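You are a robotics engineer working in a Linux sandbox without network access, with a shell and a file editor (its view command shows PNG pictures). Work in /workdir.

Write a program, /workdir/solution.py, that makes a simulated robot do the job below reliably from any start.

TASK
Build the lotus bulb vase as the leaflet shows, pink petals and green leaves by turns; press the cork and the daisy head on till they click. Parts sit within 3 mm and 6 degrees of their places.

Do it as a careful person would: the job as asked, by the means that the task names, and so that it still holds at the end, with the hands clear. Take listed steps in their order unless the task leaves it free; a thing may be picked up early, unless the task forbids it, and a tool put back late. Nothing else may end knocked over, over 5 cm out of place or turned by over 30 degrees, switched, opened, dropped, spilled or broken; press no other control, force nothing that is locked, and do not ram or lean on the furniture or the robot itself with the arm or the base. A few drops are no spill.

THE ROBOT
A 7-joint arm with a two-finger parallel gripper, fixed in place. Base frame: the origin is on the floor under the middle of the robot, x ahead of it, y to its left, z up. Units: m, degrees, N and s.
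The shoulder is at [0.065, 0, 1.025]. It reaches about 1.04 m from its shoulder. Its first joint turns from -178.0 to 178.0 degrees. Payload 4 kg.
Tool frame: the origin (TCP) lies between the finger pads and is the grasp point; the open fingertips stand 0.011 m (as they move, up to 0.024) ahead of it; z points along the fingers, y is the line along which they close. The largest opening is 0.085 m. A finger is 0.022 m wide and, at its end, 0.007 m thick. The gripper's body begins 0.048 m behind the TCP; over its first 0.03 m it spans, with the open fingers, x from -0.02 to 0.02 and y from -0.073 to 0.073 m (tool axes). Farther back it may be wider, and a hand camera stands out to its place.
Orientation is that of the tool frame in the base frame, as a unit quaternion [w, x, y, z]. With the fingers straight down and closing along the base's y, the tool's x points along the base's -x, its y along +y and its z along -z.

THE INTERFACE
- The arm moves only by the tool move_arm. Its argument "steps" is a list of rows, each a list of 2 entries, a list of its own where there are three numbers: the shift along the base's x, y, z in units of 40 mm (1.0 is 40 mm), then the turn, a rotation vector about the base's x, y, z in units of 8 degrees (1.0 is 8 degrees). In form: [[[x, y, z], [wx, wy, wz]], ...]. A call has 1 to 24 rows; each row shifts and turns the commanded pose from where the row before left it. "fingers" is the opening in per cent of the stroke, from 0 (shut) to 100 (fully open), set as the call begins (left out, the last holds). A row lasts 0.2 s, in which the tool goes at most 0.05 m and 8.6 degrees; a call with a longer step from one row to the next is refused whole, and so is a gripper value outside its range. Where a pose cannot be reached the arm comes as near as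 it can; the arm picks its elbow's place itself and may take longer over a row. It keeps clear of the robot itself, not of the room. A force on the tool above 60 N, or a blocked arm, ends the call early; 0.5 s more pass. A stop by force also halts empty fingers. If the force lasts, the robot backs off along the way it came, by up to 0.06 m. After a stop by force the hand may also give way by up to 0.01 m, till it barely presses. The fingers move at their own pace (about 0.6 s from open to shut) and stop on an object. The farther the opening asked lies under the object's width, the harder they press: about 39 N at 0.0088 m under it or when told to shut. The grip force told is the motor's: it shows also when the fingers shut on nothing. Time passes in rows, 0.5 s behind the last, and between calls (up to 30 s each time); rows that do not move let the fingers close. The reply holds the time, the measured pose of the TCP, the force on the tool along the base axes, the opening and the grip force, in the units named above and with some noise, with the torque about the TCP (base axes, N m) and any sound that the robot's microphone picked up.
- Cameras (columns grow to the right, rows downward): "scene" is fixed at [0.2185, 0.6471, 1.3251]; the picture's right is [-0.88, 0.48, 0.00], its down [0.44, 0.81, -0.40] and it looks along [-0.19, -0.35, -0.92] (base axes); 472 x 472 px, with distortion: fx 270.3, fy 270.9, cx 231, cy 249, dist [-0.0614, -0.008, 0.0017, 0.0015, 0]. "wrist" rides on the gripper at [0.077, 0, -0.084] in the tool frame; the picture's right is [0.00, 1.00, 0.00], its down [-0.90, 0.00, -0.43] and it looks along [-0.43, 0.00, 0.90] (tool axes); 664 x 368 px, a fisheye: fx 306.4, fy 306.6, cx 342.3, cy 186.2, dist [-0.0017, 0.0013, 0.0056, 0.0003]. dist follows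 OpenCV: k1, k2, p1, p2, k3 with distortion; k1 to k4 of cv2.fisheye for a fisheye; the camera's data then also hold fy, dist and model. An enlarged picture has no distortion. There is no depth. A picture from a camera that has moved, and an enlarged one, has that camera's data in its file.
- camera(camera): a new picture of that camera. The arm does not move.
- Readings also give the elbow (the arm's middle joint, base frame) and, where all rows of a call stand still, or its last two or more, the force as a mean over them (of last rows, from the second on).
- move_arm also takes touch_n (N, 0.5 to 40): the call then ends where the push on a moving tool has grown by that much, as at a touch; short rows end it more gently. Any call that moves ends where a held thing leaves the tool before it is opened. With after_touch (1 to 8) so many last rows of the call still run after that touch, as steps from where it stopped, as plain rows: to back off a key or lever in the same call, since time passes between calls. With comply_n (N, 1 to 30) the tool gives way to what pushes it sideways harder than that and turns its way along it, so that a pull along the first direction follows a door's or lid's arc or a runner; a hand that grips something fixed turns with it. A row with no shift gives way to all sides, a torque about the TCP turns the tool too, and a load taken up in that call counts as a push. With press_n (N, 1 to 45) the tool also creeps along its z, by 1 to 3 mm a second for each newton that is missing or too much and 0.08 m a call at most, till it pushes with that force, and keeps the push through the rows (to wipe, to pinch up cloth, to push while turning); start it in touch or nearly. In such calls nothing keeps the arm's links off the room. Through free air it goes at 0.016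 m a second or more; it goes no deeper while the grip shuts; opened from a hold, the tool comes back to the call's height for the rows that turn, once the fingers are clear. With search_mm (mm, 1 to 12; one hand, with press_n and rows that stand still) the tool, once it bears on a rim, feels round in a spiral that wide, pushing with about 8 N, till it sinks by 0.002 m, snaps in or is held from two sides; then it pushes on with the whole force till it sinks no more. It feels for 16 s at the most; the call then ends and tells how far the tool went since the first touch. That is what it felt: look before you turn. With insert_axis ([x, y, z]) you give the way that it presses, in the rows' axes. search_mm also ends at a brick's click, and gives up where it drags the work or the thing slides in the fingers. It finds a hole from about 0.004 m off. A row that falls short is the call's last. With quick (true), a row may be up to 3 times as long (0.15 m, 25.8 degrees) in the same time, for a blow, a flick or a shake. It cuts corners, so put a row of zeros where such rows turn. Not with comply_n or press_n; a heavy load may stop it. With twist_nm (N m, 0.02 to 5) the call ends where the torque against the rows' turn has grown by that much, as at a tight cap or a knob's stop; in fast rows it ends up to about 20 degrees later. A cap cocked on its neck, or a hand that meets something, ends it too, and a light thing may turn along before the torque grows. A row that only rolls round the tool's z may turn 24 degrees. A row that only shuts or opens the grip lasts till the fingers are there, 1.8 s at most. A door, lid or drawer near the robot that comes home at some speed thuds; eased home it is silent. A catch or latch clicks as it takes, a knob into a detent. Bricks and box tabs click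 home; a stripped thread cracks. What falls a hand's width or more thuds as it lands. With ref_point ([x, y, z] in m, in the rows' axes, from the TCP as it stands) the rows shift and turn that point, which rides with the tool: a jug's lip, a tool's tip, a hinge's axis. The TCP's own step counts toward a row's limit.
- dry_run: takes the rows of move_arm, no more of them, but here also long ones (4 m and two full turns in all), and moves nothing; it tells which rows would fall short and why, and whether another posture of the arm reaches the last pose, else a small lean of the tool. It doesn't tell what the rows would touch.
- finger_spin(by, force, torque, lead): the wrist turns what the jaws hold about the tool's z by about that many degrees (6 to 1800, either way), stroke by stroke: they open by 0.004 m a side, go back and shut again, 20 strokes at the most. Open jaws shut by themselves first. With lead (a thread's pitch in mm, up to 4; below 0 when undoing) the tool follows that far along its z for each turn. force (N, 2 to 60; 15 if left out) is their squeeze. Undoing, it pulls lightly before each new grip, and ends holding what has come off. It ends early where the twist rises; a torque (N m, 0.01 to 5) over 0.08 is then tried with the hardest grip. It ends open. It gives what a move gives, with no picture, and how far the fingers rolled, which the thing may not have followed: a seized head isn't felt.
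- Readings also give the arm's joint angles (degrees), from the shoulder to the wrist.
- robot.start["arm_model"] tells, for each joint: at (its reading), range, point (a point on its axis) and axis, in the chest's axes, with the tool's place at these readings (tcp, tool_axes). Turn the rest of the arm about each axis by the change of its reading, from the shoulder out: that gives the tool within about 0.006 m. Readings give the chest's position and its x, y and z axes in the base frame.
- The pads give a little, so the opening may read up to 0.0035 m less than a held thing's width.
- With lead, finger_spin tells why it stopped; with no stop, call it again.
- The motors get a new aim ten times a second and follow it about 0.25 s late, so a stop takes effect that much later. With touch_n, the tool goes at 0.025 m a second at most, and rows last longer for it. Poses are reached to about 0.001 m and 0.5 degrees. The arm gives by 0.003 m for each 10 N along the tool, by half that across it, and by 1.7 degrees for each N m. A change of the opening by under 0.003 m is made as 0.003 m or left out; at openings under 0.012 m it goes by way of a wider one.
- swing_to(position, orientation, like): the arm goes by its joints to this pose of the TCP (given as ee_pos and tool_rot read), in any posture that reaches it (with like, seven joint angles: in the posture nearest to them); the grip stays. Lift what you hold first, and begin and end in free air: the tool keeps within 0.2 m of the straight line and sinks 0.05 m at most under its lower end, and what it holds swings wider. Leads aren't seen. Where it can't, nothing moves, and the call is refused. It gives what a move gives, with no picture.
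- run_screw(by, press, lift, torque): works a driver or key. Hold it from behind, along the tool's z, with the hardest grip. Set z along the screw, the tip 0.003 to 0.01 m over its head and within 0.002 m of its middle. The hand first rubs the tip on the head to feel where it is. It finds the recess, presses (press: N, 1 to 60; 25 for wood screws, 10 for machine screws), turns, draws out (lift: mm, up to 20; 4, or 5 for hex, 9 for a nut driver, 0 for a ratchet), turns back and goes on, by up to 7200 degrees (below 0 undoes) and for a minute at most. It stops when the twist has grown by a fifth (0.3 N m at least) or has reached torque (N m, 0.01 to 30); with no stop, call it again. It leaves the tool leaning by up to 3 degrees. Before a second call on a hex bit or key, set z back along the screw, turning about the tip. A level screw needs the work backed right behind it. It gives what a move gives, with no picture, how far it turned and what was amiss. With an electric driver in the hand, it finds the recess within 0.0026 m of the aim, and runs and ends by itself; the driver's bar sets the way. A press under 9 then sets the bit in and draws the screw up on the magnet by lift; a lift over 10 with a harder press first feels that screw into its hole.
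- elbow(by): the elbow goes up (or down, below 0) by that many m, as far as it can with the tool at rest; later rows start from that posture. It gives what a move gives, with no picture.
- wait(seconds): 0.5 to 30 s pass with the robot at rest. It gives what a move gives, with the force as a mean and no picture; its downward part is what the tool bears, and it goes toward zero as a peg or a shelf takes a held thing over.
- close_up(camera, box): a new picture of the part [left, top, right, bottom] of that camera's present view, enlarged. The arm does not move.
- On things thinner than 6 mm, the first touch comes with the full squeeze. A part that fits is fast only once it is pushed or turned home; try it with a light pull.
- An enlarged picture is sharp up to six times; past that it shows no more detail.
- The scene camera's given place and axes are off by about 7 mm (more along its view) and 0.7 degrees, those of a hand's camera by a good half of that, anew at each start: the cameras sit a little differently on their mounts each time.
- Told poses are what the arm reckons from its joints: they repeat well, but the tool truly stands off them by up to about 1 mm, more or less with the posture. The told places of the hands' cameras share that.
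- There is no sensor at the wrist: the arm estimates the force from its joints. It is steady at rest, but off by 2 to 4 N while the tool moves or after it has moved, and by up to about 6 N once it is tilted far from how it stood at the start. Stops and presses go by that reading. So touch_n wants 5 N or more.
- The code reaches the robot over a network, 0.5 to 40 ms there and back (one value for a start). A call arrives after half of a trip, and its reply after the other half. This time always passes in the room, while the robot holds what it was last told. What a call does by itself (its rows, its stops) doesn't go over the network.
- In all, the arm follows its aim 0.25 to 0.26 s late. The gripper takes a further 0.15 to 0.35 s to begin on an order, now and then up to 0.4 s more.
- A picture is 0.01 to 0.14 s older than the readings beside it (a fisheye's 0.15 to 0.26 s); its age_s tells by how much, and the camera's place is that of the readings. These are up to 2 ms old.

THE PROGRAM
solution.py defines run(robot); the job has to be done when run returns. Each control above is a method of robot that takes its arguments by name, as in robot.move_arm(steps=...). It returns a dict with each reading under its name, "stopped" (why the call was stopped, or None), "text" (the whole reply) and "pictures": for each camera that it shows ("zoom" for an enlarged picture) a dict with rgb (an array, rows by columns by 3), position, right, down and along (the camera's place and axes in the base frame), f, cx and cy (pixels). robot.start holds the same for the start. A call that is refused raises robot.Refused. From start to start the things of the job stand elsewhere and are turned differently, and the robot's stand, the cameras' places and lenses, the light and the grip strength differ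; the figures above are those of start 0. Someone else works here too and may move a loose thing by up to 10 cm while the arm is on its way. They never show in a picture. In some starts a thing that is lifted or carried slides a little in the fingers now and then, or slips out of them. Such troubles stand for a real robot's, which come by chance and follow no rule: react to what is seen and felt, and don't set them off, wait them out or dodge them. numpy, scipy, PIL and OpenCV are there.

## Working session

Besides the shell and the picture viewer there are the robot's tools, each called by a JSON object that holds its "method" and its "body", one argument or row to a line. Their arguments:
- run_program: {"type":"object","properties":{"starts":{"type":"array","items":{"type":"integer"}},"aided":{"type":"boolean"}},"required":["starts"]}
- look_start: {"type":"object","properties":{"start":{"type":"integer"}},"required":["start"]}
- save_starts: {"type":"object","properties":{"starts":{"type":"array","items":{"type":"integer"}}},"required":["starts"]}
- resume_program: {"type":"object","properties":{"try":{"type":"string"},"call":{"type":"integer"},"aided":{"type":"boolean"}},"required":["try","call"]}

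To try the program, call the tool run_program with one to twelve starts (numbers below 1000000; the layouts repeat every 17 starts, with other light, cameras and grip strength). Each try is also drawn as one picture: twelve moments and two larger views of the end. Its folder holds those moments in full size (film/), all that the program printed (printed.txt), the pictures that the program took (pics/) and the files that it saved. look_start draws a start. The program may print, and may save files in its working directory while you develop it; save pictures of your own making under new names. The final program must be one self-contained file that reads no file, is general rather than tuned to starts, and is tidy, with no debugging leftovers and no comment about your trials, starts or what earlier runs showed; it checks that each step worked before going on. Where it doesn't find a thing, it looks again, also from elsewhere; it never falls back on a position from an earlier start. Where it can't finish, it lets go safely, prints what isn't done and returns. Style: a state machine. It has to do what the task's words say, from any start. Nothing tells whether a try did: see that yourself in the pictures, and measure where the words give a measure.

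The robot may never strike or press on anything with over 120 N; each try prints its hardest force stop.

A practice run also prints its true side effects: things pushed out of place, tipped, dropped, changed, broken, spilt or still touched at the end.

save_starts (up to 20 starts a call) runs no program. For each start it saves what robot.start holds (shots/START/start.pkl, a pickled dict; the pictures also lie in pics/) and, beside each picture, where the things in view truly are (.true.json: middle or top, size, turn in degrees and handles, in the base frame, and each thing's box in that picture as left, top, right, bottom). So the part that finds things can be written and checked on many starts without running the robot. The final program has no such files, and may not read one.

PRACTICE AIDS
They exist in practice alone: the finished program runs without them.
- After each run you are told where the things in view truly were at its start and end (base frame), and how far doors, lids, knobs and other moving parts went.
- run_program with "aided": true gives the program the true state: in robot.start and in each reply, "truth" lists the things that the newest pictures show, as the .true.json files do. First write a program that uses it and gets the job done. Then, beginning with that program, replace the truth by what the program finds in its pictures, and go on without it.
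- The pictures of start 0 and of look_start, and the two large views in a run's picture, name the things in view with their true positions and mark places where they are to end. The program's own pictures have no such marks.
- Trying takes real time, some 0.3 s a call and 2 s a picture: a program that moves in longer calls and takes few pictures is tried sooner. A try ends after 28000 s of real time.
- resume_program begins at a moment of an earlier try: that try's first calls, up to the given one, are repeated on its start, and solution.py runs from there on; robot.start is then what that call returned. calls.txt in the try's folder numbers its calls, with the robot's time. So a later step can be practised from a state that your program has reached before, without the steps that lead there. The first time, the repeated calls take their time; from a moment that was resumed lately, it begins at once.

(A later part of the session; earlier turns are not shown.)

```bash
cd /workdir; cat src/30_camera.py
```

```text
# ------------------------------------------------------------------------------------ camera

NOMINAL_MOUNT = frame(np.stack([[0, 1, 0], unit([-0.9026, 0, -0.4305]), unit([-0.4305, 0, 0.9026])], 1),
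                      [0.0767, 0.0, -0.0846])


class Camera:
    """The hand camera.  Its place on the hand is refined by `calibrate`."""

    def __init__(self, arm):
        self.arm = arm
        self.mount = NOMINAL_MOUNT
        self.lens = arm.robot.start["pictures"]["wrist"]

    def pixels(self, points):
        """Fisheye pixels of points given in the camera's axes."""
        radius = np.maximum(length(points[..., :2]), 1e-9)
        angle = np.arctan2(radius, points[..., 2])
        bent = angle * np.polyval(list(self.lens["dist"][::-1]) + [1], angle ** 2)
        return self.lens["f"] * points[..., :2] * (bent / radius)[..., None] + [self.lens["cx"], self.lens["cy"]]

    def wide(self):
        return Shot(self, self.arm.robot.camera(camera="wrist")["pictures"]["wrist"])

    def zoom(self, point, radius):
        """An enlarged picture of what lies within `radius` of a point."""
        seen = place(inverse(self.arm.pose @ self.mount), point)
        height, width = self.lens["rgb"].shape[:2]
        half = int(np.clip(self.lens["f"] * np.arctan(radius / length(seen)), 45, height // 2))
        u, v = np.clip(self.pixels(seen), half, [width - half, height - half]).astype(int).tolist()
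        reply = self.arm.robot.close_up(camera="wrist", box=[u - half, v - half, u + half, v + half])
        return Shot(self, reply["pictures"]["zoom"])

    def calibrate(self, shots, sightings):
        """Finds the mount with which all sightings of one level thing agree; returns the thing's pose."""
        seen = [inverse(shot.pose) @ pose for shot, pose in zip(shots, sightings)]

        def unpack(x):
            return NOMINAL_MOUNT @ frame(spin(x[3:6]), x[:3]), frame(spin(x[9] * UP), x[6:9])

        def misfit(x):
            mount, thing = unpack(x)
            misses = [inverse(thing) @ shot.hand @ mount @ pose for shot, pose in zip(shots, seen)]
            return np.concatenate([np.r_[origin(m), 0.08 * turn_of(m[:3, :3])] for m in misses] + [0.02 * x[:3]]) / MM

        guess = np.r_[np.zeros(6), origin(sightings[0]), np.radians(azimuth(sightings[0][:3, 0]))]
        result = least_squares(misfit, guess, loss="soft_l1", f_scale=0.4, x_scale=MM)
        if np.std(result.fun) > 0.6:
            raise Setback("the views of the disc disagree")
        self.mount, thing = unpack(result.x)
        return thing


class Shot:
    """One picture, with the hand's pose and opening at the time."""

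    def __init__(self, camera, picture):
        self.camera = camera
        self.rgb = np.asarray(picture["rgb"])
        self.image = cv2.GaussianBlur(self.rgb.astype(np.float32), (0, 0), 0.9)
        self.size = np.array(self.rgb.shape[1::-1])
        self.fisheye = picture.get("model") == "fisheye"
        self.focal, self.centre = picture["f"], np.array([picture["cx"], picture["cy"]])
        told = np.stack([picture["right"], picture["down"], picture["along"]], 1)
        self.hand = frame(spin(turn_of(told @ NOMINAL_MOUNT[:3, :3].T)), origin(camera.arm.pose))
        self.opening, self.mask = camera.arm.opening, None

    @property
    def pose(self):
        return self.hand @ self.camera.mount

    @property
    def eye(self):
        return origin(self.pose)

    def project(self, points):
        seen = place(inverse(self.pose), points)
        if self.fisheye:
            return self.camera.pixels(seen)
        return self.focal * seen[..., :2] / np.maximum(seen[..., 2:], 1e-4) + self.centre

    def ray(self, pixels):
        flat = (np.asarray(pixels, float) - self.centre) / self.focal
        if self.fisheye:
            angle = np.maximum(length(flat), 1e-9)[..., None]
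            flat = flat * np.tan(np.minimum(angle, 1.5)) / angle
        return unit(np.concatenate([flat, np.ones_like(flat[..., :1])], -1) @ self.pose[:3, :3].T)

    def at_height(self, pixels, height):
        ray = self.ray(pixels)
        return self.eye + ray * (height - self.eye[2]) / np.minimum(ray[..., 2:], -1e-3)

    def scale(self, point):
        """Pixels per metre at a point."""
        return self.focal / length(point - self.eye)

    def sample(self, pixels, image=None):
        image = self.image if image is None else image
        flat = pixels.reshape(-1, 2).astype(np.float32)
        grid = np.pad(flat, ((0, -len(flat) % 512), (0, 0))).reshape(-1, 512, 2)
        values = cv2.remap(image, grid, None, cv2.INTER_LINEAR, borderMode=cv2.BORDER_REPLICATE)
        return values.reshape((-1,) + image.shape[2:])[:len(flat)].reshape(pixels.shape[:-1] + image.shape[2:])

    def sees(self, points, margin=0.7 * MM):
        """Which points are inside the picture and not behind the fingers."""
        pixels = self.project(points)
        middles, halves = hand_boxes(self.opening)
        near = middles[:, 2] > -0.08
        eye = origin(self.camera.mount)
        ray = (place(inverse(self.hand), points) - eye)[:, None] + 1e-12
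        low = (middles[near] - halves[near] - margin - eye) / ray
        high = (middles[near] + halves[near] + margin - eye) / ray
        enter, leave = np.minimum(low, high).max(2), np.maximum(low, high).min(2)
        hidden = ((enter < leave) & (enter < 1) & (leave > 0)).any(1)
        return ~hidden & (pixels > 4).all(1) & (pixels < self.size - 5).all(1)

    def unhidden(self):
        """A picture that is 1 where the view passes the fingers, and 0 on them and at the rim."""
        if self.mask is None:
            pixels = np.moveaxis(np.mgrid[2:self.size[1]:6, 2:self.size[0]:6][::-1], 0, -1)
            seen = self.sees(self.eye + self.ray(pixels.reshape(-1, 2)), 2 * MM).reshape(pixels.shape[:2])
            self.mask = cv2.resize(seen.astype(np.float32), tuple(self.size.tolist()), interpolation=cv2.INTER_NEAREST)
            self.mask[-3:], self.mask[:, -3:] = 0, 0
        return self.mask

    def edges(self, points, outwards, reach, tint=None):
        """The strongest edge near each point, searched across the outline: pixel, normal and strength."""
        pixels = self.project(points)
        normal = unit(outwards)
        offsets = np.arange(-reach - 1, reach + 1.01, 0.5)
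        line = pixels[:, None] + offsets[:, None] * normal[:, None]
        beside = 1.5 * normal[:, None, ::-1] * [1, -1]
        colours = (self.sample(line - beside) + self.sample(line) + self.sample(line + beside)) / 3
        if tint is None:
            slope = length(colours[:, 2:] - colours[:, :-2])
        else:
            likeness = 100 * tint(colours)
            slope = np.maximum(likeness[:, :-2] - likeness[:, 2:], 0)
        offsets = offsets[1:-1]
        peaks = (slope[:, 1:-1] >= slope[:, :-2]) & (slope[:, 1:-1] >= slope[:, 2:])
        merit = np.sqrt(slope[:, 1:-1]) * peaks * np.exp(-0.5 * (offsets[1:-1] / reach) ** 2)
        best, rows = np.argmax(merit, 1) + 1, np.arange(len(points))
        before, top, after = slope[rows, best - 1], slope[rows, best], slope[rows, best + 1]
        offset = offsets[best] + 0.5 * np.clip(0.5 * (before - after) / np.minimum(before - 2 * top + after, -1e-6), -1, 1)
        return pixels + offset[:, None] * normal, normal, top * (merit.max(1) > 0)

    def outline(self, shape, pose, screen=None):
        """The shape's visible edge points in its own frame, and the picture directions across them."""
        points, tangents, outwards = shape.outline(place(inverse(pose), self.eye))
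        seen = self.sees(place(pose, points))
        if screen is not None:
            seen &= ~screen(place(pose, points), self.eye)
        points, tangents, outwards = points[seen], tangents[seen], outwards[seen]
        pixels = self.project(place(pose, points))
        across = unit(self.project(place(pose, points + 1e-4 * tangents)) - pixels)[:, ::-1] * [1, -1]
        side = ((self.project(place(pose, points + 1e-4 * outwards)) - pixels) * across).sum(1)
        return points, across * np.where(side < 0, -1, 1)[:, None]


def fit(shape, guess, shots, slack, about=None, screen=None, reaches=(2.0, 1.0, 0.5, 0.3)):
    """Moves a shape until its outline lies on the pictures' edges.

    `slack` is how far the guess may be off: mm along, then degrees round, the axes of the frame `about`.
    `screen(points, eye)` tells which points other things hide.  `reaches` are the search widths in mm.
    Returns the pose and the share of the outline that was found.
    """
    about = guess if about is None else about
    held = inverse(about) @ guess
    stiffness = 1 / np.r_[np.multiply(slack[:3], MM), np.radians(slack[3:]), 0.05 * MM] ** 2
    change, support = np.zeros(7), 0.0

    def moved(by):
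        return about @ frame(spin(by[3:6]), by[:3]) @ held

    for reach in reaches:
        found, total, pose = [], 0, moved(change)
        for shot in shots:
            points, across = shot.outline(shape, pose, screen)
            total += len(points)
            if len(points):
                scale = shot.scale(origin(pose)) * MM
                pixels, normal, strength = shot.edges(place(pose, points), across, max(reach * scale, 2.5),
                                                      shape.tint if reach > 0.6 else None)
                keep = strength > 3.0
                found.append((shot, points[keep], pixels[keep], normal[keep], max(scale, 4.0)))
        if sum(len(f[1]) for f in found) < 12:
            return guess, 0.0

        def misses(by):
            """In mm across the outline; the last entry of `by` lets all edges lie a little outside it."""
            return by[6] / MM + np.concatenate([((shot.project(place(moved(by), points)) - pixels) * normal).sum(1) / scale
                                                for shot, points, pixels, normal, scale in found])

        miss = misses(change)
        slopes = np.stack([(misses(change + nudge) - miss) / 1e-5 for nudge in 1e-5 * np.eye(7)], 1)
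        step = np.zeros(7)
        for spread in reach * np.array([0.8, 0.5, 0.3, 0.2, 0.2]):
            weight = 0.1 / spread ** 2 / (1 + ((miss + slopes @ step) / spread) ** 2) ** 2
            step = -np.linalg.solve(slopes.T @ (slopes * weight[:, None]) + np.diag(stiffness),
                                    slopes.T @ (weight * miss) + stiffness * change)
        change = change + step
        support = np.sum(np.abs(miss + slopes @ step) < 0.2) / total
    return moved(change), support
```

```bash
cd /workdir; cat src/40_shapes.py src/50_scene.py
```

```text
# ------------------------------------------------------------------------------------ shapes
# Sizes are written in mm.  Every shape stands on its own z axis.

Grip = namedtuple("Grip", "hand width opening cost")

# Colours, as ranges of log(red / green), log(green / blue) and log(green), measured against the disc's white.
PINK = ((0.33, 1.1), (-0.4, 0.04), (-1.8, 0.1))
LEAF_GREEN = ((-0.85, 0.07), (0.9, 3.0), (-1.8, 0.0))
STEM_GREEN = ((-2.5, -0.6), (0.6, 3.0), (-1.8, 0.2))
YELLOW = ((0.08, 0.32), (1.0, 3.5), (-0.9, 0.5))
TAN = ((0.245, 0.44), (0.45, 1.3), (-1.6, 0.1))
SALMON = ((0.18, 0.55), (-0.08, 0.16), (-0.75, 0.5))
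WHITE = ((-0.1, 0.09), (-0.12, 0.15), (-1.0, 0.6))
BLACK = ((-1.5, 1.5), (-1.5, 1.5), (-5.0, -1.7))
PALE_WOOD = ((0.06, 0.32), (0.18, 0.6), (-0.8, 0.5))


def pinkness(rgb):
    return (0.5 * (rgb[..., 0] + rgb[..., 2]) - rgb[..., 1]) / (rgb.mean(-1) + 10)


def greenness(rgb):
    return (rgb[..., 1] - 0.7 * rgb[..., 0] - 0.3 * rgb[..., 2]) / (rgb.mean(-1) + 10)


def darkness(rgb):
    return -np.log(rgb.mean(-1) + 20)


def line(a, b, outward, spacing):
    count = max(1, int(length(b - a) / spacing))
    share = (np.arange(count)[:, None] + 0.5) / count
    return a + share * (b - a), np.tile(unit(b - a), (count, 1)), np.tile(outward, (count, 1))


def circle(radius, height, spacing):
    outward = heading(np.linspace(0, 360, max(12, int(2 * np.pi * radius / spacing)), endpoint=False))
    return radius * outward + height * UP, np.cross(UP, outward), outward


def polygon(corners, spacing):
    """The sides of a level polygon whose corners run anticlockwise."""
    return [line(a, b, unit(np.cross(b - a, UP)), spacing) for a, b in zip(corners, np.roll(corners, -1, 0))]


def joined(pieces):
    return [np.concatenate(column) for column in zip(*pieces)]


def core(radius, *heights):
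    """Points in and round the axis, for a shape's marks."""
    return MM * np.concatenate([np.r_[[height * UP], radius * heading(np.arange(0, 360, 60)) + height * UP]
                                for height in heights])


def beads(points, radius):
    return np.c_[points, np.full(len(points), radius)]


def prism(corners):
    """The planes (normal, offset) that bound everything under a level polygon."""
    normals = unit(np.cross(np.roll(corners, -1, 0) - corners, UP))
    return np.r_[np.c_[normals, -(normals * corners).sum(1)], [[0, 0, 1, -corners[0, 2]]]]


class Shape:
    """What a thing looks like, what room it takes and how it may be held.

    `outline(eye)` gives the edge points seen from a place, their tangents, and directions out of the shape.
    `balls` and `solids` fill it, `turns` leave it the same, and `rests` are the ways in which it may lie
    about: its tilt, its turn about its own axis, and how deep it stands in a holder.  `marks` are sets of
    points inside it with the colour that shows there; it is noticed by a `patch` of the first colour
    (inner radius, outer radius, and the least share of it that has this colour).
    """
    tint, marks, patch = None, (), None
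    balls, solids = np.zeros((0, 4)), ()
    turns, spins = np.arange(0, 360, 15), [0]
    grips, rests = (), ()

    def allow(self, height, width, depths, pitches, asides=(0,), side=0, cost=0.0):
        """Adds the grips across `width` at this height for which the hand clears the shape."""
        for depth, pitch, aside in product(depths, pitches, asides):
            rotation = turn(UP, side) @ turn([0, 1, 0], pitch) @ hand_turn(0)
            hand = hand_at(rotation, height * MM * UP, fingertip(width * MM) - depth * MM, aside * MM)
            gaps = box_gaps(place_balls(inverse(hand), self.balls), width * MM)
            if gaps[:, :2].min() > -0.6 * MM and gaps[:, 2:].min() > -0.1 * MM:
                awkward = (pitch / 45) ** 2 + 0.5 * (1 - depth / max(depths)) + abs(aside) / 10
                self.grips += (Grip(hand, width * MM, (width + 14) * MM, cost + awkward),)


class Lathe(Shape):
    """A turned shape, given by (radius, height) from the foot up; `rims` are circles that show as edges."""

    def __init__(self, profile, rims, rests, marks, patch):
        self.profile, self.rests, self.marks, self.patch = np.array(profile) * MM, rests, marks, patch
        self.rims = joined([circle(radius * MM, height * MM, 1.2 * MM) for radius, height in rims])
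        corners = np.r_[[[0, self.profile[0, 1]]], self.profile, [[0, self.profile[-1, 1]]]]
        corners = np.insert(corners, 1, 0, axis=1)
        skin = joined([line(a, b, unit(np.cross([0, 1, 0], b - a)), MM) for a, b in zip(corners, corners[1:])])
        self.flanks = [column[np.abs(skin[2][:, 0]) > 0.1] for column in skin]
        middles = np.arange(corners[0, 2] + 2 * MM, corners[-1, 2] - MM, 3 * MM)[:, None] * UP
        inner = np.c_[middles, length(middles[:, None] - skin[0]).min(1)]
        outer = [(r, z) for r, z in rims if (r, z) in profile]
        self.balls = np.concatenate([inner] + [beads(circle((r - 0.5) * MM, np.clip(z, 0.5, profile[-1][1] - 0.5) * MM,
                                                           4 * MM)[0], 0.5 * MM) for r, z in outer])

    def hides(self, points, eye):
        path = points[:, None] + unit(eye - points)[:, None] * MM * np.geomspace(0.6, 90, 40)[:, None]
        radius = np.interp(path[..., 2], self.profile[:, 1] + 1e-9 * np.arange(len(self.profile)), self.profile[:, 0], 0, 0)
        return (length(path[..., :2]) < radius - 0.08 * MM).any(1)

    def pieces(self, eye):
        points, tangents, normals = self.flanks
        cosine = ((normals * points).sum(1) - normals[:, 2] * eye[2]) / (normals[:, 0] * length(eye[:2]) + 1e-12)
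        edge = np.abs(cosine) < 1
        pieces = [self.rims]
        for sign in (-1, 1):
            outward = heading(azimuth(eye) + sign * np.degrees(np.arccos(cosine[edge])))
            columns = [column[edge, :1] * outward + column[edge, 2:] * UP for column in self.flanks]
            kept = np.unique(np.cumsum(length(np.diff(columns[0], axis=0, prepend=0))) // MM, return_index=True)[1]
            pieces.append([column[kept] for column in columns])
        return pieces

    def outline(self, eye):
        columns = joined(self.pieces(eye))
        shown = ~self.hides(columns[0], eye)
        return [column[shown] for column in columns]


class Daisy(Lathe):
    """A hub and a boss, with eight flat petals between them."""
    RADIUS, UNDERSIDE, TOP = 28 * MM, 8.9 * MM, 10.4 * MM
    spins = np.arange(0, 45, 5)

    def __init__(self):
        super().__init__([(7, 0), (7, 10.4), (8.5, 10.4), (8.5, 18.5), (5, 22)], [(7, 0), (8.5, 18.5), (5, 22)],
                         [(0, 0, 0), (27, 22.5, 0), (153, 22.5, 0), (180, 0, 0)],
                         [(WHITE, MM * (21 * heading(np.arange(0, 360, 45)) + 10 * UP))], (14, 26, 0.3))
        side = [(15, 5.5), (19, 7.5), (24.5, 6.75), (28, 3)]
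        corners = np.array([(x, -y, 0) for x, y in side] + [(x, y, 0) for x, y in side[::-1]]) * MM
        petals = [place(yawed(45 * k), corners) for k in range(8)]
        self.petals = joined([piece for petal in petals for piece in polygon(petal, 1.6 * MM)[:-1]])
        middle = 0.5 * (self.UNDERSIDE + self.TOP)
        self.balls = np.concatenate([self.balls] + [beads(circle(r * MM, middle, 4 * MM)[0], 0.75 * MM)
                                                    for r in (12, 17, 22, 27.2)])

    def pieces(self, eye):
        points, tangents, outwards = self.petals
        return super().pieces(eye) + [(points + UP * (self.TOP if eye[2] > self.TOP else self.UNDERSIDE), tangents, outwards)]

    def hides(self, points, eye):
        share = (0.5 * (self.UNDERSIDE + self.TOP) - points[:, 2]) / (eye[2] - points[:, 2])
        crossing = points + share[:, None] * (eye - points)
        return super().hides(points, eye) | (share > 0) & (length(crossing[:, :2]) < self.RADIUS)


class Ring(Shape):
    """Fifteen pearls with spacers between them; the origin is the ring's middle."""
    rests, spins = [(0, 0, 0)], np.arange(0, 24, 4)

    def __init__(self, radius, pearl):
        self.radius, self.pearl = radius * MM, pearl * MM
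        self.balls = beads(self.radius * heading(np.arange(0, 360, 12)), self.pearl)
        self.marks, self.patch = [(WHITE, self.balls[::2, :3])], (radius - pearl, radius + pearl, 0.35)

    def outline(self, eye):
        middles = self.balls[::2, :3]
        sight = unit(eye - middles)
        tangent = np.cross(UP, middles)
        across = unit(np.cross(tangent, sight))
        beside = np.cross(sight, across)
        pieces = []
        for angle in np.radians(np.add.outer([0, 180], [-30, -15, 0, 15, 30]).ravel()):
            outward = np.cos(angle) * across + np.sin(angle) * beside
            pieces.append((middles + self.pearl * outward, np.cross(sight, outward), outward))
        return joined(pieces)


class Stick(Shape):
    """A petal or leaf: x across its width, y through its thickness, z from its foot to its tip."""
    turns, spins = np.array([0, 180]), np.arange(0, 180, 10)
    rests, patch = [(0, 0, 10), (3, 90, 10), (90, 90, 0)], (0, 16, 0.08)

    def __init__(self, size, tint, colour):
        self.size, self.tint = size * MM, tint
        self.marks = [(colour, MM * np.array(list(product((-5, 0, 5), [0], np.linspace(16, size - 14, 6)))))]
        side = [(9, 0), (9, size - 32), (7.8, size - 21), (5.5, size - 10.5)]
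        corners = side + [(0, size)] + [(-x, z) for x, z in side[::-1]]
        self.corners = np.array([(x, 0, z) for x, z in corners]) * MM
        self.balls = np.array([(share * (np.interp(z, [z for _, z in corners[:5]], [x for x, _ in corners[:5]]) - 1), 0, z, 1)
                               for z in np.linspace(1, size - 2, size // 5) for share in (-1, 0, 1)]) * MM

    def outline(self, eye):
        front = np.array([0, np.sign(eye[1]) * MM, 0])
        pieces = []
        for a, b in zip(self.corners, np.roll(self.corners, -1, 0)):
            outward = unit(np.cross([0, 1, 0], b - a))
            face = -front if outward @ (eye - a) > 0 else front
            pieces.append(line(a + face, b + face, outward, 0.6 * MM if a[2] == b[2] else 1.5 * MM))
        return joined(pieces)


class Disc(Shape):
    """The slotted disc; its origin is the middle of its top face, with a slot on its x axis."""
    RADIUS, THICKNESS, HUB, SLOT_RADIUS, SLOT_DEPTH, SLANT = 75 * MM, 20 * MM, 8 * MM, 50 * MM, 14.3 * MM, 20.0
    tint = staticmethod(darkness)

    def __init__(self, slots=range(8)):
        pieces = []
        for slot in slots:
            out, beside = heading(45.0 * slot), heading(45.0 * slot + 90)
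            middle, half_width, half_length = 50.02 * MM * out, 1.32 * MM, 9.33 * MM
            for sign in (-1, 1):
                side, end = middle + sign * half_width * out, middle + sign * half_length * beside
                pieces.append(line(side - 8.5 * MM * beside, side + 8.5 * MM * beside, sign * out, 1.5 * MM))
                pieces.append(line(end - 0.6 * MM * out, end + 0.6 * MM * out, sign * beside, 0.39 * MM))
        self.edges = joined(pieces)
        self.solids = [prism(circle(self.RADIUS, 0, 1)[0]), prism(circle(18 * MM, self.HUB, 1)[0])]

    def outline(self, eye):
        return self.edges

    @classmethod
    def seat(cls, slot):
        """A stick's pose at the bottom of a slot; its y axis points outwards."""
        out = heading(45.0 * slot)
        axis = tipped(45.0 * slot, cls.SLANT)
        across = np.cross(out, UP)
        return along(frame(np.stack([across, np.cross(axis, across), axis], 1), cls.SLOT_RADIUS * out), -cls.SLOT_DEPTH)


class Board(Shape):
    """A board with its holders, each given as x and y of its middle, its sizes along them, and its top."""
    SIZE, THICKNESS, HOLDER = (240, 260), 8, 19

    def __init__(self, holders):
        slabs = [np.array([(x + i * a / 2, y + j * b / 2, top) for i, j in ((-1, -1), (1, -1), (1, 1), (-1, 1))]) * MM
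                 for x, y, a, b, top in [(0, 0, *self.SIZE, self.THICKNESS)] + holders]
        self.solids = [prism(slab) for slab in slabs]
        self.edges = joined([piece for slab in slabs for piece in polygon(slab, 4 * MM)])

    def outline(self, eye):
        return self.edges


class Leaflet(Shape):
    """The leaflet's A-frame; its origin is the middle of the printed face's lower edge, and y points behind."""
    WIDTH, DEPTH, HEIGHT, MARGIN = 0.42, 0.193, 0.265, 0.008

    def __init__(self):
        foot, ridge = np.array([self.WIDTH / 2, 0, 0]), np.array([0, self.DEPTH / 2, self.HEIGHT])
        front, back = unit(np.cross(foot, ridge)), unit(np.cross(foot, ridge)) * [1, -1, 1]
        planes = np.array([[*front, 0], [*back, -back @ ridge], [1, 0, 0, -foot[0]], [-1, 0, 0, -foot[0]], [*UP, -ridge[2]]])
        self.solids = [planes - [0, 0, 0, self.MARGIN]]
        self.edges = joined([line(-foot, foot, -ridge, 5 * MM), line(foot, foot + ridge, foot, 3 * MM),
                             line(-foot, ridge - foot, -foot, 3 * MM)])

    def outline(self, eye):
        return self.edges


PITCHES = np.arange(-70, 71, 10)
GLOBE = [(30 * np.cos(a), 41.5 + 30 * np.sin(a)) for a in np.radians(np.arange(-55, 41, 0.5))]

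BULB = Lathe([(11, 0), (12, 1.5), (12, 10), (17, 10), (17, 12), (15, 12), (15, 15.5)] + GLOBE +
             [(19, 69), (16.2, 76), (14.4, 83), (13.4, 88), (12.9, 91), (12.9, 108.4), (12.2, 110)],
             [(11, 0), (17, 10), (12.2, 110), (9.8, 110)], [(0, 0, 0), (0, 0, 10), (105, 0, 0)],
             [(SALMON, core(20, 32, 51)), (BLACK, core(5, 102))], (0, 31, 0.15))
BULB.allow(100, 26, [8], [-20, -10, 0, 10, 20])
BULB.allow(41.5, 60, [8, 13], PITCHES, cost=0.5)

CORK = Lathe([(8, 0), (9.4, 2.5), (9.4, 10), (13.5, 10), (13.5, 20.8), (12.5, 22)],
             [(8, 0), (13.5, 10), (12.5, 22), (3.5, 22)], [(0, 0, 0), (67, 0, 0), (90, 0, 0), (180, 0, 0)],
             [(TAN, np.r_[core(6, 4), core(10, 13, 19)])], (0, 12, 0.4))
CORK.allow(16, 27, [3, 4.5], PITCHES)
CORK.allow(16, 27, [3, 4.5], 180 + PITCHES)

STEM = Lathe([(2, 0), (2, 33), (4, 33), (6.5, 36.8), (6.5, 47), (4, 50), (2, 50), (2, 67), (3, 67), (4.5, 70), (2, 70), (2, 78)],
             [(2, 0), (6.5, 47), (4.5, 70), (2, 78)], [(0, 0, 12), (83, 0, 0), (95, 0, 0)],
             [(STEM_GREEN, np.r_[core(4, 39, 45), core(0.5, 22, 62)])], (0, 8, 0.35))
STEM.tint = greenness
STEM.allow(42, 13, [3, 7], PITCHES, asides=(-6, 0, 6))

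DAISY = Daisy()
DAISY.allow(15, 17, [2, 3.2], [-10, 0, 10])

LARGE_RING, SMALL_RING = Ring(23.5, 3.8), Ring(18.5, 3.0)
LARGE_RING.allow(0, 54.6, [3.0], [0])
SMALL_RING.allow(0, 43, [2.2, 4], [0])

PETAL, LEAF = Stick(88, pinkness, PINK), Stick(66, greenness, LEAF_GREEN)
PETAL.allow(50, 18, [6], np.arange(-40, 41, 10), side=90)
LEAF.allow(28, 18, [6], np.arange(-40, 41, 10), side=90)

PETAL_BOARD = Board([(0, 0, 200, 130, 18)])
TRIMMINGS_BOARD = Board([(0, 70, 220, 70, 20)] + [(x, -45, 6, 60, 15) for x in (-76.7, -53.3, -4.2, 14.2)])


# ------------------------------------------------------------------------------------- scene

class Thing:
    """Something on the table; `pose` is None while its place is unknown."""

    def __init__(self, name, shape):
        self.name, self.shape, self.pose = name, shape, None

    def balls(self):
        return place_balls(self.pose, self.shape.balls)

    def solids(self):
        return [planes @ inverse(self.pose) for planes in self.shape.solids]


def depth_in(planes, points):
    """How far points are outside a convex solid; below zero they are inside it."""
    return (points @ planes[:, :3].T + planes[:, 3]).max(-1)


class Scene:
    """The table and everything known to be on it."""
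    NEAR = 0.02

    def __init__(self):
        self.table = None
        self.disc, self.leaflet = Thing("disc", Disc()), Thing("leaflet", Leaflet())
        self.boards = [Thing("petal board", PETAL_BOARD), Thing("trimmings board", TRIMMINGS_BOARD)]
        self.parts = [Thing(name, shape) for name, shape in
                      [("large ring", LARGE_RING), ("bulb", BULB), ("small ring", SMALL_RING), ("cork", CORK)] +
                      4 * [("petal", PETAL)] + 4 * [("leaf", LEAF)] + [("stem", STEM), ("daisy", DAISY)]]

    def known(self, skip=()):
        return [thing for thing in [self.disc, self.leaflet] + self.boards + self.parts
                if thing.pose is not None and thing not in skip]

    def floor(self, points):
        """The height of the table, board, holder or disc under each point."""
        height = np.full(points.shape[:-1], self.table)
        for thing in self.known([self.leaflet]):
            for planes in thing.solids():
                over = depth_in(planes[:-1], points) < 0
                height = np.where(over, np.maximum(height, -planes[-1, 3]), height)
        return height

    def dropped(self, shape, pose, sunk=0.0):
        """The pose moved up or down until the shape rests on what is under it."""
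        balls = place_balls(pose, shape.balls)
        return shifted(pose, UP * ((self.floor(balls[:, :3]) + balls[:, 3] - balls[:, 2]).max() - sunk))

    def screen(self, *skip):
        """A test for which points the other things hide from an eye."""
        balls = np.concatenate([thing.balls() for thing in self.known(skip)] + [np.zeros((0, 4))])
        balls[:, 3] = np.maximum(balls[:, 3] + 0.5 * MM, 3 * MM)
        solids = [planes for thing in self.known(skip + (self.leaflet,)) for planes in thing.solids()]

        def hidden(points, eye):
            sight, middles = unit(points - eye), balls[:, :3] - eye
            ahead = sight @ middles.T
            crossed = (middles ** 2).sum(1) - ahead ** 2 < balls[:, 3] ** 2
            behind = (crossed & (ahead > 0) & (ahead < length(points - eye)[:, None] + balls[:, 3] - 2 * MM)).any(1)
            for planes, back in product(solids, (0, 5 * MM, 12 * MM)):
                behind |= depth_in(planes, points - back * sight) < -0.5 * MM
            return behind
        return hidden

    def claims(self, path, part):
        """Whether a line of sight ends on the leaflet, on the bulb or on another part of the same kind."""
        for thing in self.known([part]):
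            if thing is self.leaflet and depth_in(thing.solids()[0], path).min() < -Leaflet.MARGIN:
                return True
            if thing.shape in (BULB, part.shape):
                balls = thing.balls()
                if (length(path[:, None] - balls[:, :3]) - np.maximum(balls[:, 3], 4 * MM)).min() < 0:
                    return True
        return False

    def gaps(self, hands, opening, skip=(), load=np.zeros((0, 4))):
        """For each hand pose, the gap from the hand and its load to the table and to each thing."""
        body = np.r_[beads(hand_dots(opening), 0), load]
        points = body[:, :3] @ hands[:, :3, :3].transpose(0, 2, 1) + origin(hands)[:, None]
        radii = np.broadcast_to(body[:, 3], points.shape[:2])
        columns = [(points[..., 2] - radii).min(1) - self.table]
        for thing in self.known(skip):
            nearest = np.full(len(hands), self.NEAR)
            for planes in thing.solids():
                low = points[..., 2] - radii < self.NEAR - planes[-1, 3]
                np.minimum.at(nearest, np.nonzero(low)[0], depth_in(planes, points[low]) - radii[low])
            if len(thing.shape.balls):
                nearest = np.minimum(nearest, self.ball_gaps(thing.balls(), hands, opening, load))
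            columns.append(nearest)
        return np.stack(columns, 1)

    def ball_gaps(self, balls, hands, opening, load):
        middle = balls[:, :3].mean(0)
        balls = np.r_[[[*middle, (length(balls[:, :3] - middle) + balls[:, 3]).max()]], balls]
        local = np.concatenate([(balls[:, :3] - origin(hands)[:, None]) @ hands[:, :3, :3],
                                np.broadcast_to(balls[:, 3:], (len(hands), len(balls), 1))], 2)

        def gaps(some):
            nearest = box_gaps(some, opening).min(-1)
            if len(load):
                nearest = np.minimum(nearest, (length(some[..., None, :3] - load[:, :3]) - load[:, 3]).min(-1) - some[..., 3])
            return nearest

        nearest = np.full(len(hands), self.NEAR)
        close = np.nonzero(gaps(local[:, 0]) < self.NEAR)[0]
        for start in range(0, len(close), 100):
            nearest[close[start:start + 100]] = gaps(local[close[start:start + 100], 1:]).min(1)
        return nearest
```

```bash
cd /workdir; cat src/55_finder.py src/60_planner.py
```

```text
# ------------------------------------------------------------------------------------ finding

Sighting = namedtuple("Sighting", "merit pose")


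def likeness(rgb, white, colour):
    """From 0 to 1, how well each pixel lies in a colour's ranges."""
    red, green, blue = np.moveaxis(np.log((rgb + 6) / (white + 6)), -1, 0)
    margins = [np.minimum(value - low, high - value) / softness
               for value, (low, high), softness in zip((red - green, green - blue, green), colour, (0.04, 0.06, 0.2))]
    return np.clip(0.5 + np.min(margins, 0), 0, 1).astype(np.float32)


class Map:
    """Pictures laid out on a level plane, seen from above; rows run along the base's y."""

    def __init__(self, shots, middle, half, step):
        self.step = step
        offsets = np.arange(-half, half, step)
        self.points = middle + np.stack([*np.meshgrid(offsets, offsets), np.zeros((len(offsets),) * 2)], -1)
        weights, total = 1e-6, 0.0
        for shot in shots:
            pixels = shot.project(self.points)
            weight = shot.sample(pixels, shot.unhidden()) * (0.3 / length(self.points - shot.eye)) ** 6
            weights, total = weights + weight, total + weight[..., None] * shot.sample(pixels)
        self.seen = (weights > 2e-6).astype(np.float32)
        self.rgb = (total / weights[..., None]).astype(np.float32)

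    def stencil(self, half):
        offsets = np.arange(-int(half / self.step), int(half / self.step) + 1) * self.step
        return np.stack([*np.meshgrid(offsets, offsets), np.zeros((len(offsets),) * 2)], -1)

    @staticmethod
    def mean(image, weights):
        return cv2.filter2D(image, -1, (weights / np.abs(weights).sum()).astype(np.float32), borderType=cv2.BORDER_CONSTANT)

    def best_stamp(self, image, patches, yaws, allowed=1.0):
        """Where a set of rectangles (x0, x1, y0, y1, sign) matches an image best."""
        signed, best = (2 * image - 1) * self.seen, Sighting(-np.inf, None)
        stencil = self.stencil(np.abs(patches)[:, :4].max() * 1.45)
        for yaw in yaws:
            x, y, _ = np.moveaxis(stencil @ turn(UP, yaw), -1, 0)
            inside = [(x > x0) & (x < x1) & (y > y0) & (y < y1) for x0, x1, y0, y1, _ in patches]
            merit = allowed * self.mean(signed, sum(patch[4] * mask / mask.sum() for patch, mask in zip(patches, inside)))
            if merit.max() > best.merit:
                best = Sighting(merit.max(), yawed(yaw, self.points.reshape(-1, 3)[merit.argmax()]))
        return best


def spot_disc(shot, middle, half, heights):
    """The place that looks most like eight dark slots on an even face."""
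    best = Sighting(0.0, None)
    for height in heights:
        above = Map([shot], np.r_[middle[:2], height], half, 2 * MM)
        dark, stencil = darkness(above.rgb), above.stencil(Disc.RADIUS)
        off = np.abs(length(stencil) - Disc.SLOT_RADIUS)
        ring, face = np.exp(-0.5 * (off / (1.5 * MM)) ** 2), (off > 6 * MM) & (off < 20 * MM)
        wave = [above.mean(dark, ring * part(np.radians(8 * azimuth(stencil)))) for part in (np.cos, np.sin)]
        rough = np.sqrt(np.maximum(above.mean(dark ** 2, face) - above.mean(dark, face) ** 2, 0))
        merit = np.hypot(*wave) / (rough + 0.1) * (above.mean(above.seen, face) > 0.9)
        at = np.unravel_index(merit.argmax(), merit.shape)
        if merit[at] > best.merit:
            best = Sighting(merit[at], yawed(np.degrees(np.arctan2(wave[1][at], wave[0][at])) / 8, above.points[at]))
    return best


def spot_boards(shots, scene, white):
    above = Map(shots, origin(scene.disc.pose) + (Board.THICKNESS * MM - Disc.THICKNESS) * UP, 0.6, 4 * MM)
    wood, allowed = likeness(above.rgb, white, PALE_WOOD), 1.0
    patches = [(-0.12, 0.12, -0.12, 0.12, 4), (-0.15, -0.13, -0.12, 0.12, -1), (0.13, 0.15, -0.12, 0.12, -1),
               (-0.12, 0.12, -0.15, -0.13, -1), (-0.12, 0.12, 0.13, 0.15, -1)]
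    found = []
    for _ in scene.boards:
        rough = above.best_stamp(wood, patches, range(0, 90, 3), allowed).pose
        allowed = allowed * (length(above.points - origin(rough)) > 0.22)
        guesses = [shifted(rough @ yawed(yaw), -Board.THICKNESS * MM * UP) for yaw in range(0, 360, 90)]
        found.append([max((fit(board.shape, guess, shots, (8, 8, 0.1, 0.01, 0.01, 3), reaches=(12, 8, 4, 2, 1))[::-1]
                           for guess in guesses), key=first) for board in scene.boards])
    straight, crossed = (found[0][0], found[1][1]), (found[1][0], found[0][1])
    return [Sighting(*result) for result in max(straight, crossed, key=lambda pair: pair[0][0] + pair[1][0])]


def spot_leaflet(shots, scene, white, shoulder):
    """The leaflet stands behind the disc and faces the robot."""
    middle = origin(scene.disc.pose) - Disc.THICKNESS * UP
    above = Map(shots, middle, 0.6, 4 * MM)
    away, half = azimuth(middle - shoulder), Leaflet.WIDTH / 2
    patches = [(-half, half, 0, 0.03, 3), (-half, half, -0.02, 0, -3),
               (-half - 0.03, -half, -0.01, 0.015, -1), (half, half + 0.03, -0.01, 0.015, -1)]
    rough = above.best_stamp(likeness(above.rgb, white, WHITE), patches, away - 90 + np.arange(-45, 46, 2.5),
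                             (above.points - middle) @ heading(away) > 0)
    pose, support = fit(scene.leaflet.shape, rough.pose, shots, (10, 10, 0.1, 0.01, 0.01, 2), reaches=(12, 8, 4, 2, 1))
    return Sighting(rough.merit, pose)


class Sketch:
    """A shot reduced to what the search for parts needs: colours, and the directions of its edges."""
    PIXELS_PER_METRE = 2000

    def __init__(self, shot, scene, white):
        self.shot, self.scene = shot, scene
        self.scale = shot.scale(shot.at_height(shot.size / 2, scene.table + 0.025))
        self.shrink = min(1.0, self.PIXELS_PER_METRE / self.scale)
        self.rgb = cv2.resize(shot.image, None, fx=self.shrink, fy=self.shrink, interpolation=cv2.INTER_AREA)
        dx, dy = (cv2.Sobel(np.log(self.rgb + 25), -1, *order) / 8 for order in ((1, 0), (0, 1)))
        tensor = np.stack([(dx * dx - dy * dy).sum(2), (2 * dx * dy).sum(2), (dx * dx + dy * dy).sum(2)], -1)
        self.grain = cv2.GaussianBlur(tensor[..., :2] / (tensor[..., 2:] + 0.002), (0, 0), 1.3)
        self.colour = lru_cache(None)(lambda colour: likeness(self.rgb, white, colour))

    def read(self, image, pixels):
        return self.shot.sample((pixels + 0.5) * self.shrink - 0.5, image)

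    def seeds(self, shape):
        """Pixels round which the shape's first colour gathers, as a ring or as a patch."""
        inner, outer, share = shape.patch
        distance = length(np.moveaxis(np.mgrid[-75:76, -75:76], 0, -1)) / (self.shrink * self.scale * MM)
        colour = self.colour(shape.marks[0][0])
        gathered = Map.mean(colour, (distance >= inner) * (distance < outer) * (1 - 0.5 * (distance / outer) ** 2))
        if inner:
            gathered -= Map.mean(colour, distance < 0.5 * inner)
        spacing = int(2 * max(outer, 12) * MM * self.shrink * self.scale)
        peaks = np.argwhere((gathered == ndimage.maximum_filter(gathered, spacing)) & (gathered > share))
        peaks = peaks[np.argsort(-gathered[tuple(peaks.T)])][:10]
        return (peaks[:, ::-1] + 0.5) / self.shrink - 0.5

    def merits(self, shape, pose, floor, shifts=np.zeros((1, 2))):
        """How well the shape's outline and colours match the picture, for each shift of it in pixels."""
        shot = self.shot
        points, tangents, _ = shape.outline(place(inverse(pose), shot.eye))
        points, tangents = place(pose, points), tangents @ pose[:3, :3].T
        some = np.nonzero(points[:, 2] > floor - MM)[0][::1 + len(points) // 80 * (len(shifts) > 1)]
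        pixels = shot.project(points[some])
        shown = shot.sample(pixels, shot.unhidden())
        tx, ty = unit(shot.project(points[some] + 1e-4 * tangents[some]) - pixels).T
        expected = np.stack([ty * ty - tx * tx, -2 * tx * ty], 1) * shown[:, None]
        edges = np.einsum("spk,pk->s", self.read(self.grain, pixels + shifts[:, None]), expected)
        colours = np.mean([self.read(self.colour(colour), shot.project(place(pose, marks)) + shifts[:, None]).mean(1)
                           for colour, marks in shape.marks], 0)
        return edges / max(shown.sum(), 0.85 * len(shown), 1) + 0.3 * colours

    def posed(self, shape, rotation, pixel, floor, sunk):
        """The shape resting at this level, with the middle of its first marks behind a pixel."""
        balls = place_balls(frame(rotation), shape.balls)
        middle = rotation @ shape.marks[0][1].mean(0)
        height = floor - sunk * MM - (balls[:, 2] - balls[:, 3]).min() + middle[2]
        return frame(rotation, self.shot.at_height(pixel, height) - middle)

    def scan(self, shape, rest, pixel, yaws, reach):
        """The best merit, yaw and pixel for one way of resting."""
        tilt, twist, sunk = rest
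        floor = self.scene.table + (Board.HOLDER if sunk else Board.THICKNESS) * MM
        spread = np.arange(-reach, reach + 0.1, 1.2) * MM * self.scale
        shifts, results = np.stack(np.meshgrid(spread, spread), -1).reshape(-1, 2), []
        for yaw in yaws:
            merits = self.merits(shape, self.posed(shape, resting(yaw, tilt, twist), pixel, floor, sunk), floor, shifts)
            results.append((merits.max(), yaw, pixel + shifts[merits.argmax()], rest))
        return max(results, key=first)

    def recognise(self, shape, pixel, screen):
        """The resting pose near a seed that explains the picture best."""
        scans = [self.scan(shape, rest, pixel, np.arange(0, 360, 12) if rest[0] % 180 else shape.spins, 12)
                 for rest in shape.rests]
        sightings = [Sighting(0.0, None)]
        for merit, yaw, at, rest in scans:
            if merit < max(max(scans, key=first)[0] - 0.2, 0.3):
                continue
            _, yaw, at, (tilt, twist, sunk) = self.scan(shape, rest, at, yaw + np.arange(-9, 10, 3), 3.6)
            rotation = resting(yaw, tilt, twist)
            balls = place_balls(self.posed(shape, rotation, at, self.scene.table, 0), shape.balls)
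            low = balls[balls[:, 2] - balls[:, 3] < self.scene.table + 4 * MM, :3]
            for floor in np.unique(self.scene.floor(low[:, None] + core(8, 0)).round(4)):
                if sunk and floor < self.scene.table + 16 * MM:
                    continue
                guess, lean = self.posed(shape, rotation, at, floor, sunk), 2.0 if sunk else 0.7
                about = level(guess) if sunk else frame(origin=place(guess, shape.marks[0][1].mean(0)))
                pose, _ = fit(shape, guess, [self.shot], (3, 3, 0.4, lean, lean, 8), about, screen, (3, 2, 1, 0.5))
                sightings.append(Sighting(self.merits(shape, pose, floor)[0], pose))
        return max(sightings, key=first)

    def sightings(self, part, near=None, within=0.03):
        """Things in the picture that look like this part and are not some other known thing."""
        shot, scene = self.shot, self.scene
        screen, found = scene.screen(part), []
        for pixel in self.seeds(part.shape):
            ray = shot.ray(pixel)
            path = shot.eye + ray * np.linspace(0, (scene.table - shot.eye[2]) / min(ray[2], -0.2), 200)[:, None]
            if (near is None or length(path - near).min() < within) and not scene.claims(path, part):
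                found.append(self.recognise(part.shape, pixel, screen))
        return [sighting for sighting in found if sighting.pose is not None]


# ----------------------------------------------------------------------------------- planner

Plan = namedtuple("Plan", "grip hand target release final")


class Planner:
    """Chooses grips, viewpoints and paths that the arm reaches and that keep clear of everything."""
    BACK_OFF = 0.045

    def __init__(self, arm, camera, scene):
        self.arm, self.camera, self.scene = arm, camera, scene
        self.failed = []

    def effort(self, hands, openings, skip=(), margin=8 * MM, least=0.6 * MM):
        """How awkward each hand pose is; infinite where it is out of reach or touches something."""
        ease = self.arm.ease(hands)
        corners = hand_dots(openings[0])[::3]
        usable = (ease > 0) & ((hands[:, 2, :3] @ corners.T).min(1) + hands[:, 2, 3] > self.scene.table)
        cost = np.full(len(hands), np.inf)
        if usable.any():
            gaps = np.min([self.scene.gaps(hands[usable], opening, skip) for opening in openings], 0)
            cost[usable] = (np.clip(1 - ease[usable] / 20, 0, 1) ** 2 + (np.clip(1 - gaps / margin, 0, 1) ** 2).sum(1) +
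                            np.where(gaps.min(1) < least, np.inf, 0))
        for hand in self.failed:
            alike = (length(origin(hands) - origin(hand)) < 0.03) & ((hands[:, :3, :3] * hand[:3, :3]).sum((1, 2)) > 2.85)
            cost += alike
        return cost

    def holds(self, part, pose, skip=()):
        """For each grip of a part at this pose: the least effort, and the hand's pose that has it."""
        turned = np.array([pose @ yawed(angle) for angle in part.shape.turns])
        costs, poses = [], []
        for grip in part.shape.grips:
            hands = turned @ grip.hand
            cost = self.effort(hands, (grip.opening, grip.width), (part, *skip))
            cost += np.where(self.arm.ease(hands @ frame(origin=-self.BACK_OFF * UP)) > 0, 0, np.inf)
            cost += np.abs(self.arm.posture(hands)[4] - self.arm.joints[6]) / 1000
            costs.append(cost.min())
            poses.append(hands[cost.argmin()])
        return np.array(costs), poses

    def plan(self, part, seats, spare):
        """How to take a part to one of its seats, or to a resting pose from which it can be taken there.

        The hand may let go `spare` short of the seat.
        """
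        own = np.array([grip.cost for grip in part.shape.grips])
        take, hands = self.holds(part, part.pose)
        targets = list(seats)
        costs, releases = map(list, zip(*[self.holds(part, along(seat, spare)) for seat in seats]))
        onward = np.zeros(len(seats))
        if (take + own + costs).min() > (own + costs).min() + 4.5:
            targets += self.resting_poses(part)
            for target in targets[len(seats):]:
                cost, release = self.holds(part, target)
                costs.append(cost)
                releases.append(release)
            onward = np.r_[onward, np.full(len(targets) - len(seats), np.inf)]
            for _ in range(2):
                finish = (costs + onward[:, None]).min(0)
                onward = np.minimum(onward, 1 + (costs + own + finish).min(1))
        total = take + own + costs + onward[:, None]
        if not np.isfinite(total.min()):
            raise Setback(f"there is no way to take hold of the {part.name}")
        target, grip = np.unravel_index(total.argmin(), total.shape)
        return Plan(part.shape.grips[grip], hands[grip], targets[target], releases[target][grip], target < len(seats))

    def resting_poses(self, part):
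        spot = self.free_spot(part)
        return [self.scene.dropped(part.shape, frame(resting(yaw, tilt, twist), spot) @
                                   frame(origin=-part.shape.balls[:, :3].mean(0)))
                for tilt, twist, sunk in part.shape.rests if not sunk for yaw in range(0, 360, 30 if tilt % 180 else 360)]

    def free_spot(self, part):
        """The place on a board that has the most level room round it."""
        grid = np.array(list(product(np.arange(-0.1, 0.101, 0.01), np.arange(-0.11, 0.111, 0.01), [Board.THICKNESS * MM])))
        spots = np.concatenate([place(board.pose, grid) for board in self.scene.boards if board.pose is not None])
        room = np.zeros(len(spots))
        for radius in np.arange(0.005, 0.06, 0.005):
            floor = self.scene.floor(spots[:, None] + radius * heading(np.arange(0, 360, 15)))
            room[(np.abs(floor - spots[:, 2:]).max(1) < MM) & (room > radius - 0.006)] = radius
        others = np.concatenate([thing.balls() for thing in self.scene.known([part])])
        apart = (length(spots[:, None, :2] - others[:, :2]) - others[:, 3]).min(1)
        reach = length((spots - self.arm.shoulder)[:, :2])
        return spots[np.argmax(3 * np.minimum(room, apart) + np.minimum(apart, 0.1) - 0.2 * np.abs(reach - 0.52))]

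    def viewpoint(self, point, distance, slant, avoid=(), skip=()):
        """A hand pose that shows a point from about `slant` degrees off the vertical, and not from where `avoid` are."""
        sight = self.camera.mount[:3, :3] @ turn([1, 0, 0], 12) @ UP
        backs = [UP] + [tipped(towards, lean) for towards in range(0, 360, 45) for lean in (12, 24, 36)]
        rotations = [hand_turn(yaw, back) for yaw in range(0, 360, 30) for back in backs]
        hands = np.array([frame(r, point - r @ (origin(self.camera.mount) + distance * sight)) for r in rotations])
        eyes = origin(hands @ self.camera.mount)
        cost = self.effort(hands, (STROKE,), margin=0.02, least=0.012) + ((between(eyes - point, UP) - slant) / 15) ** 2
        cost += np.abs(self.arm.posture(hands)[4] - self.arm.joints[6]) / 200 + between(-axis_of(hands), UP) / 60
        for eye in avoid:
            cost += 3 * np.clip(1 - between(eyes - point, eye - point) / (1.5 * slant + 10), 0, 1)
        screen = self.scene.screen(*skip)
        for index in np.argsort(cost)[:40]:
            if np.isfinite(cost[index]) and not screen(point[None], eyes[index])[0]:
                return hands[index]
        raise Setback("there is no place to look from")

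    def sweep(self, start, end):
        """Closely spaced hand poses on an arc round the shoulder, with the last joint staying in its range."""
        ends = [origin(pose) - self.arm.shoulder for pose in (start, end)]
        bearings = azimuth(ends[0]) + np.array([0, wrap(azimuth(ends[1]) - azimuth(ends[0]))])
        rolls = [self.arm.posture(pose)[4] for pose in (start, end)]
        yaws = [bearing + roll + wrap(hand_yaw(pose) - bearing - roll) for pose, bearing, roll in zip((start, end), bearings, rolls)]
        count = int(max(gap(start, end)[0] / 0.011, (abs(yaws[1] - yaws[0]) + between(axis_of(start), axis_of(end))) / 2.2)) + 2
        table = np.array([[length(e[:2]), e[2], bearing, yaw, *-axis_of(pose)]
                          for e, bearing, yaw, pose in zip(ends, bearings, yaws, (start, end))])
        return [frame(hand_turn(row[3], unit(row[4:])), self.arm.shoulder + row[0] * heading(row[2]) + row[1] * UP)
                for row in np.linspace(*table, count)]

    def route(self, start, goal, skip, load):
        """The lowest clear way up, across and down; a list of legs, or None."""
        ends = np.array([start, goal])
        needed = np.minimum(self.scene.gaps(ends, self.arm.opening, skip, load).min(0) - 0.7 * MM, 0.012)
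        for rise, pull in product(np.arange(0, 0.3, 0.025), (0, 0.7)):
            level = origin(ends)[:, 2].min() + rise
            tops = [shifted(pose, max(level - pose[2, 3], 0) * (UP - pull * unit((origin(pose) - self.arm.shoulder) * [1, 1, 0])))
                    for pose in ends]
            legs = [self.sweep(a, b) for a, b in ((start, tops[0]), tops, (tops[1], goal))]
            poses = np.concatenate(legs)
            if (self.arm.ease(poses).min() > min(self.arm.ease(ends).min(), 0) - 3 and
                    (self.scene.gaps(poses, self.arm.opening, skip, load) > needed).all()):
                return legs
        return None

    def travel(self, goal, skip=(), load=np.zeros((0, 4))):
        """Takes the hand to a pose through free air, if need be by way of a high, upright one."""
        arm = self.arm
        legs = self.route(arm.aim, goal, skip, load)
        if legs is None:
            bearing = azimuth(origin(arm.aim) + origin(goal) - 2 * arm.shoulder)
            home = frame(hand_turn(bearing), (arm.shoulder + 0.5 * heading(bearing)) * [1, 1, 0] + (self.scene.table + 0.3) * UP)
            halves = self.route(arm.aim, home, skip, load), self.route(home, goal, skip, load)
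            legs = halves[0] + halves[1] if all(halves) else None
        arrived = legs is not None and arm.follow([pose for leg in legs for pose in leg[::-3][::-1] if gap(leg[0], pose) > (1e-6, 0.0)] + [goal])
        if arrived:
            arm.raise_elbow()
            if gap(arm.pose, goal)[0] > 3 * MM or gap(arm.pose, goal)[1] > 2:
                arm.follow([goal], step=0.01)
        if not arrived or gap(arm.pose, goal)[0] > 4 * MM or gap(arm.pose, goal)[1] > 3:
            self.failed.append(goal)
            raise Setback(f"the hand did not get where it should ({arm.stopped or 'no way there'})")
```

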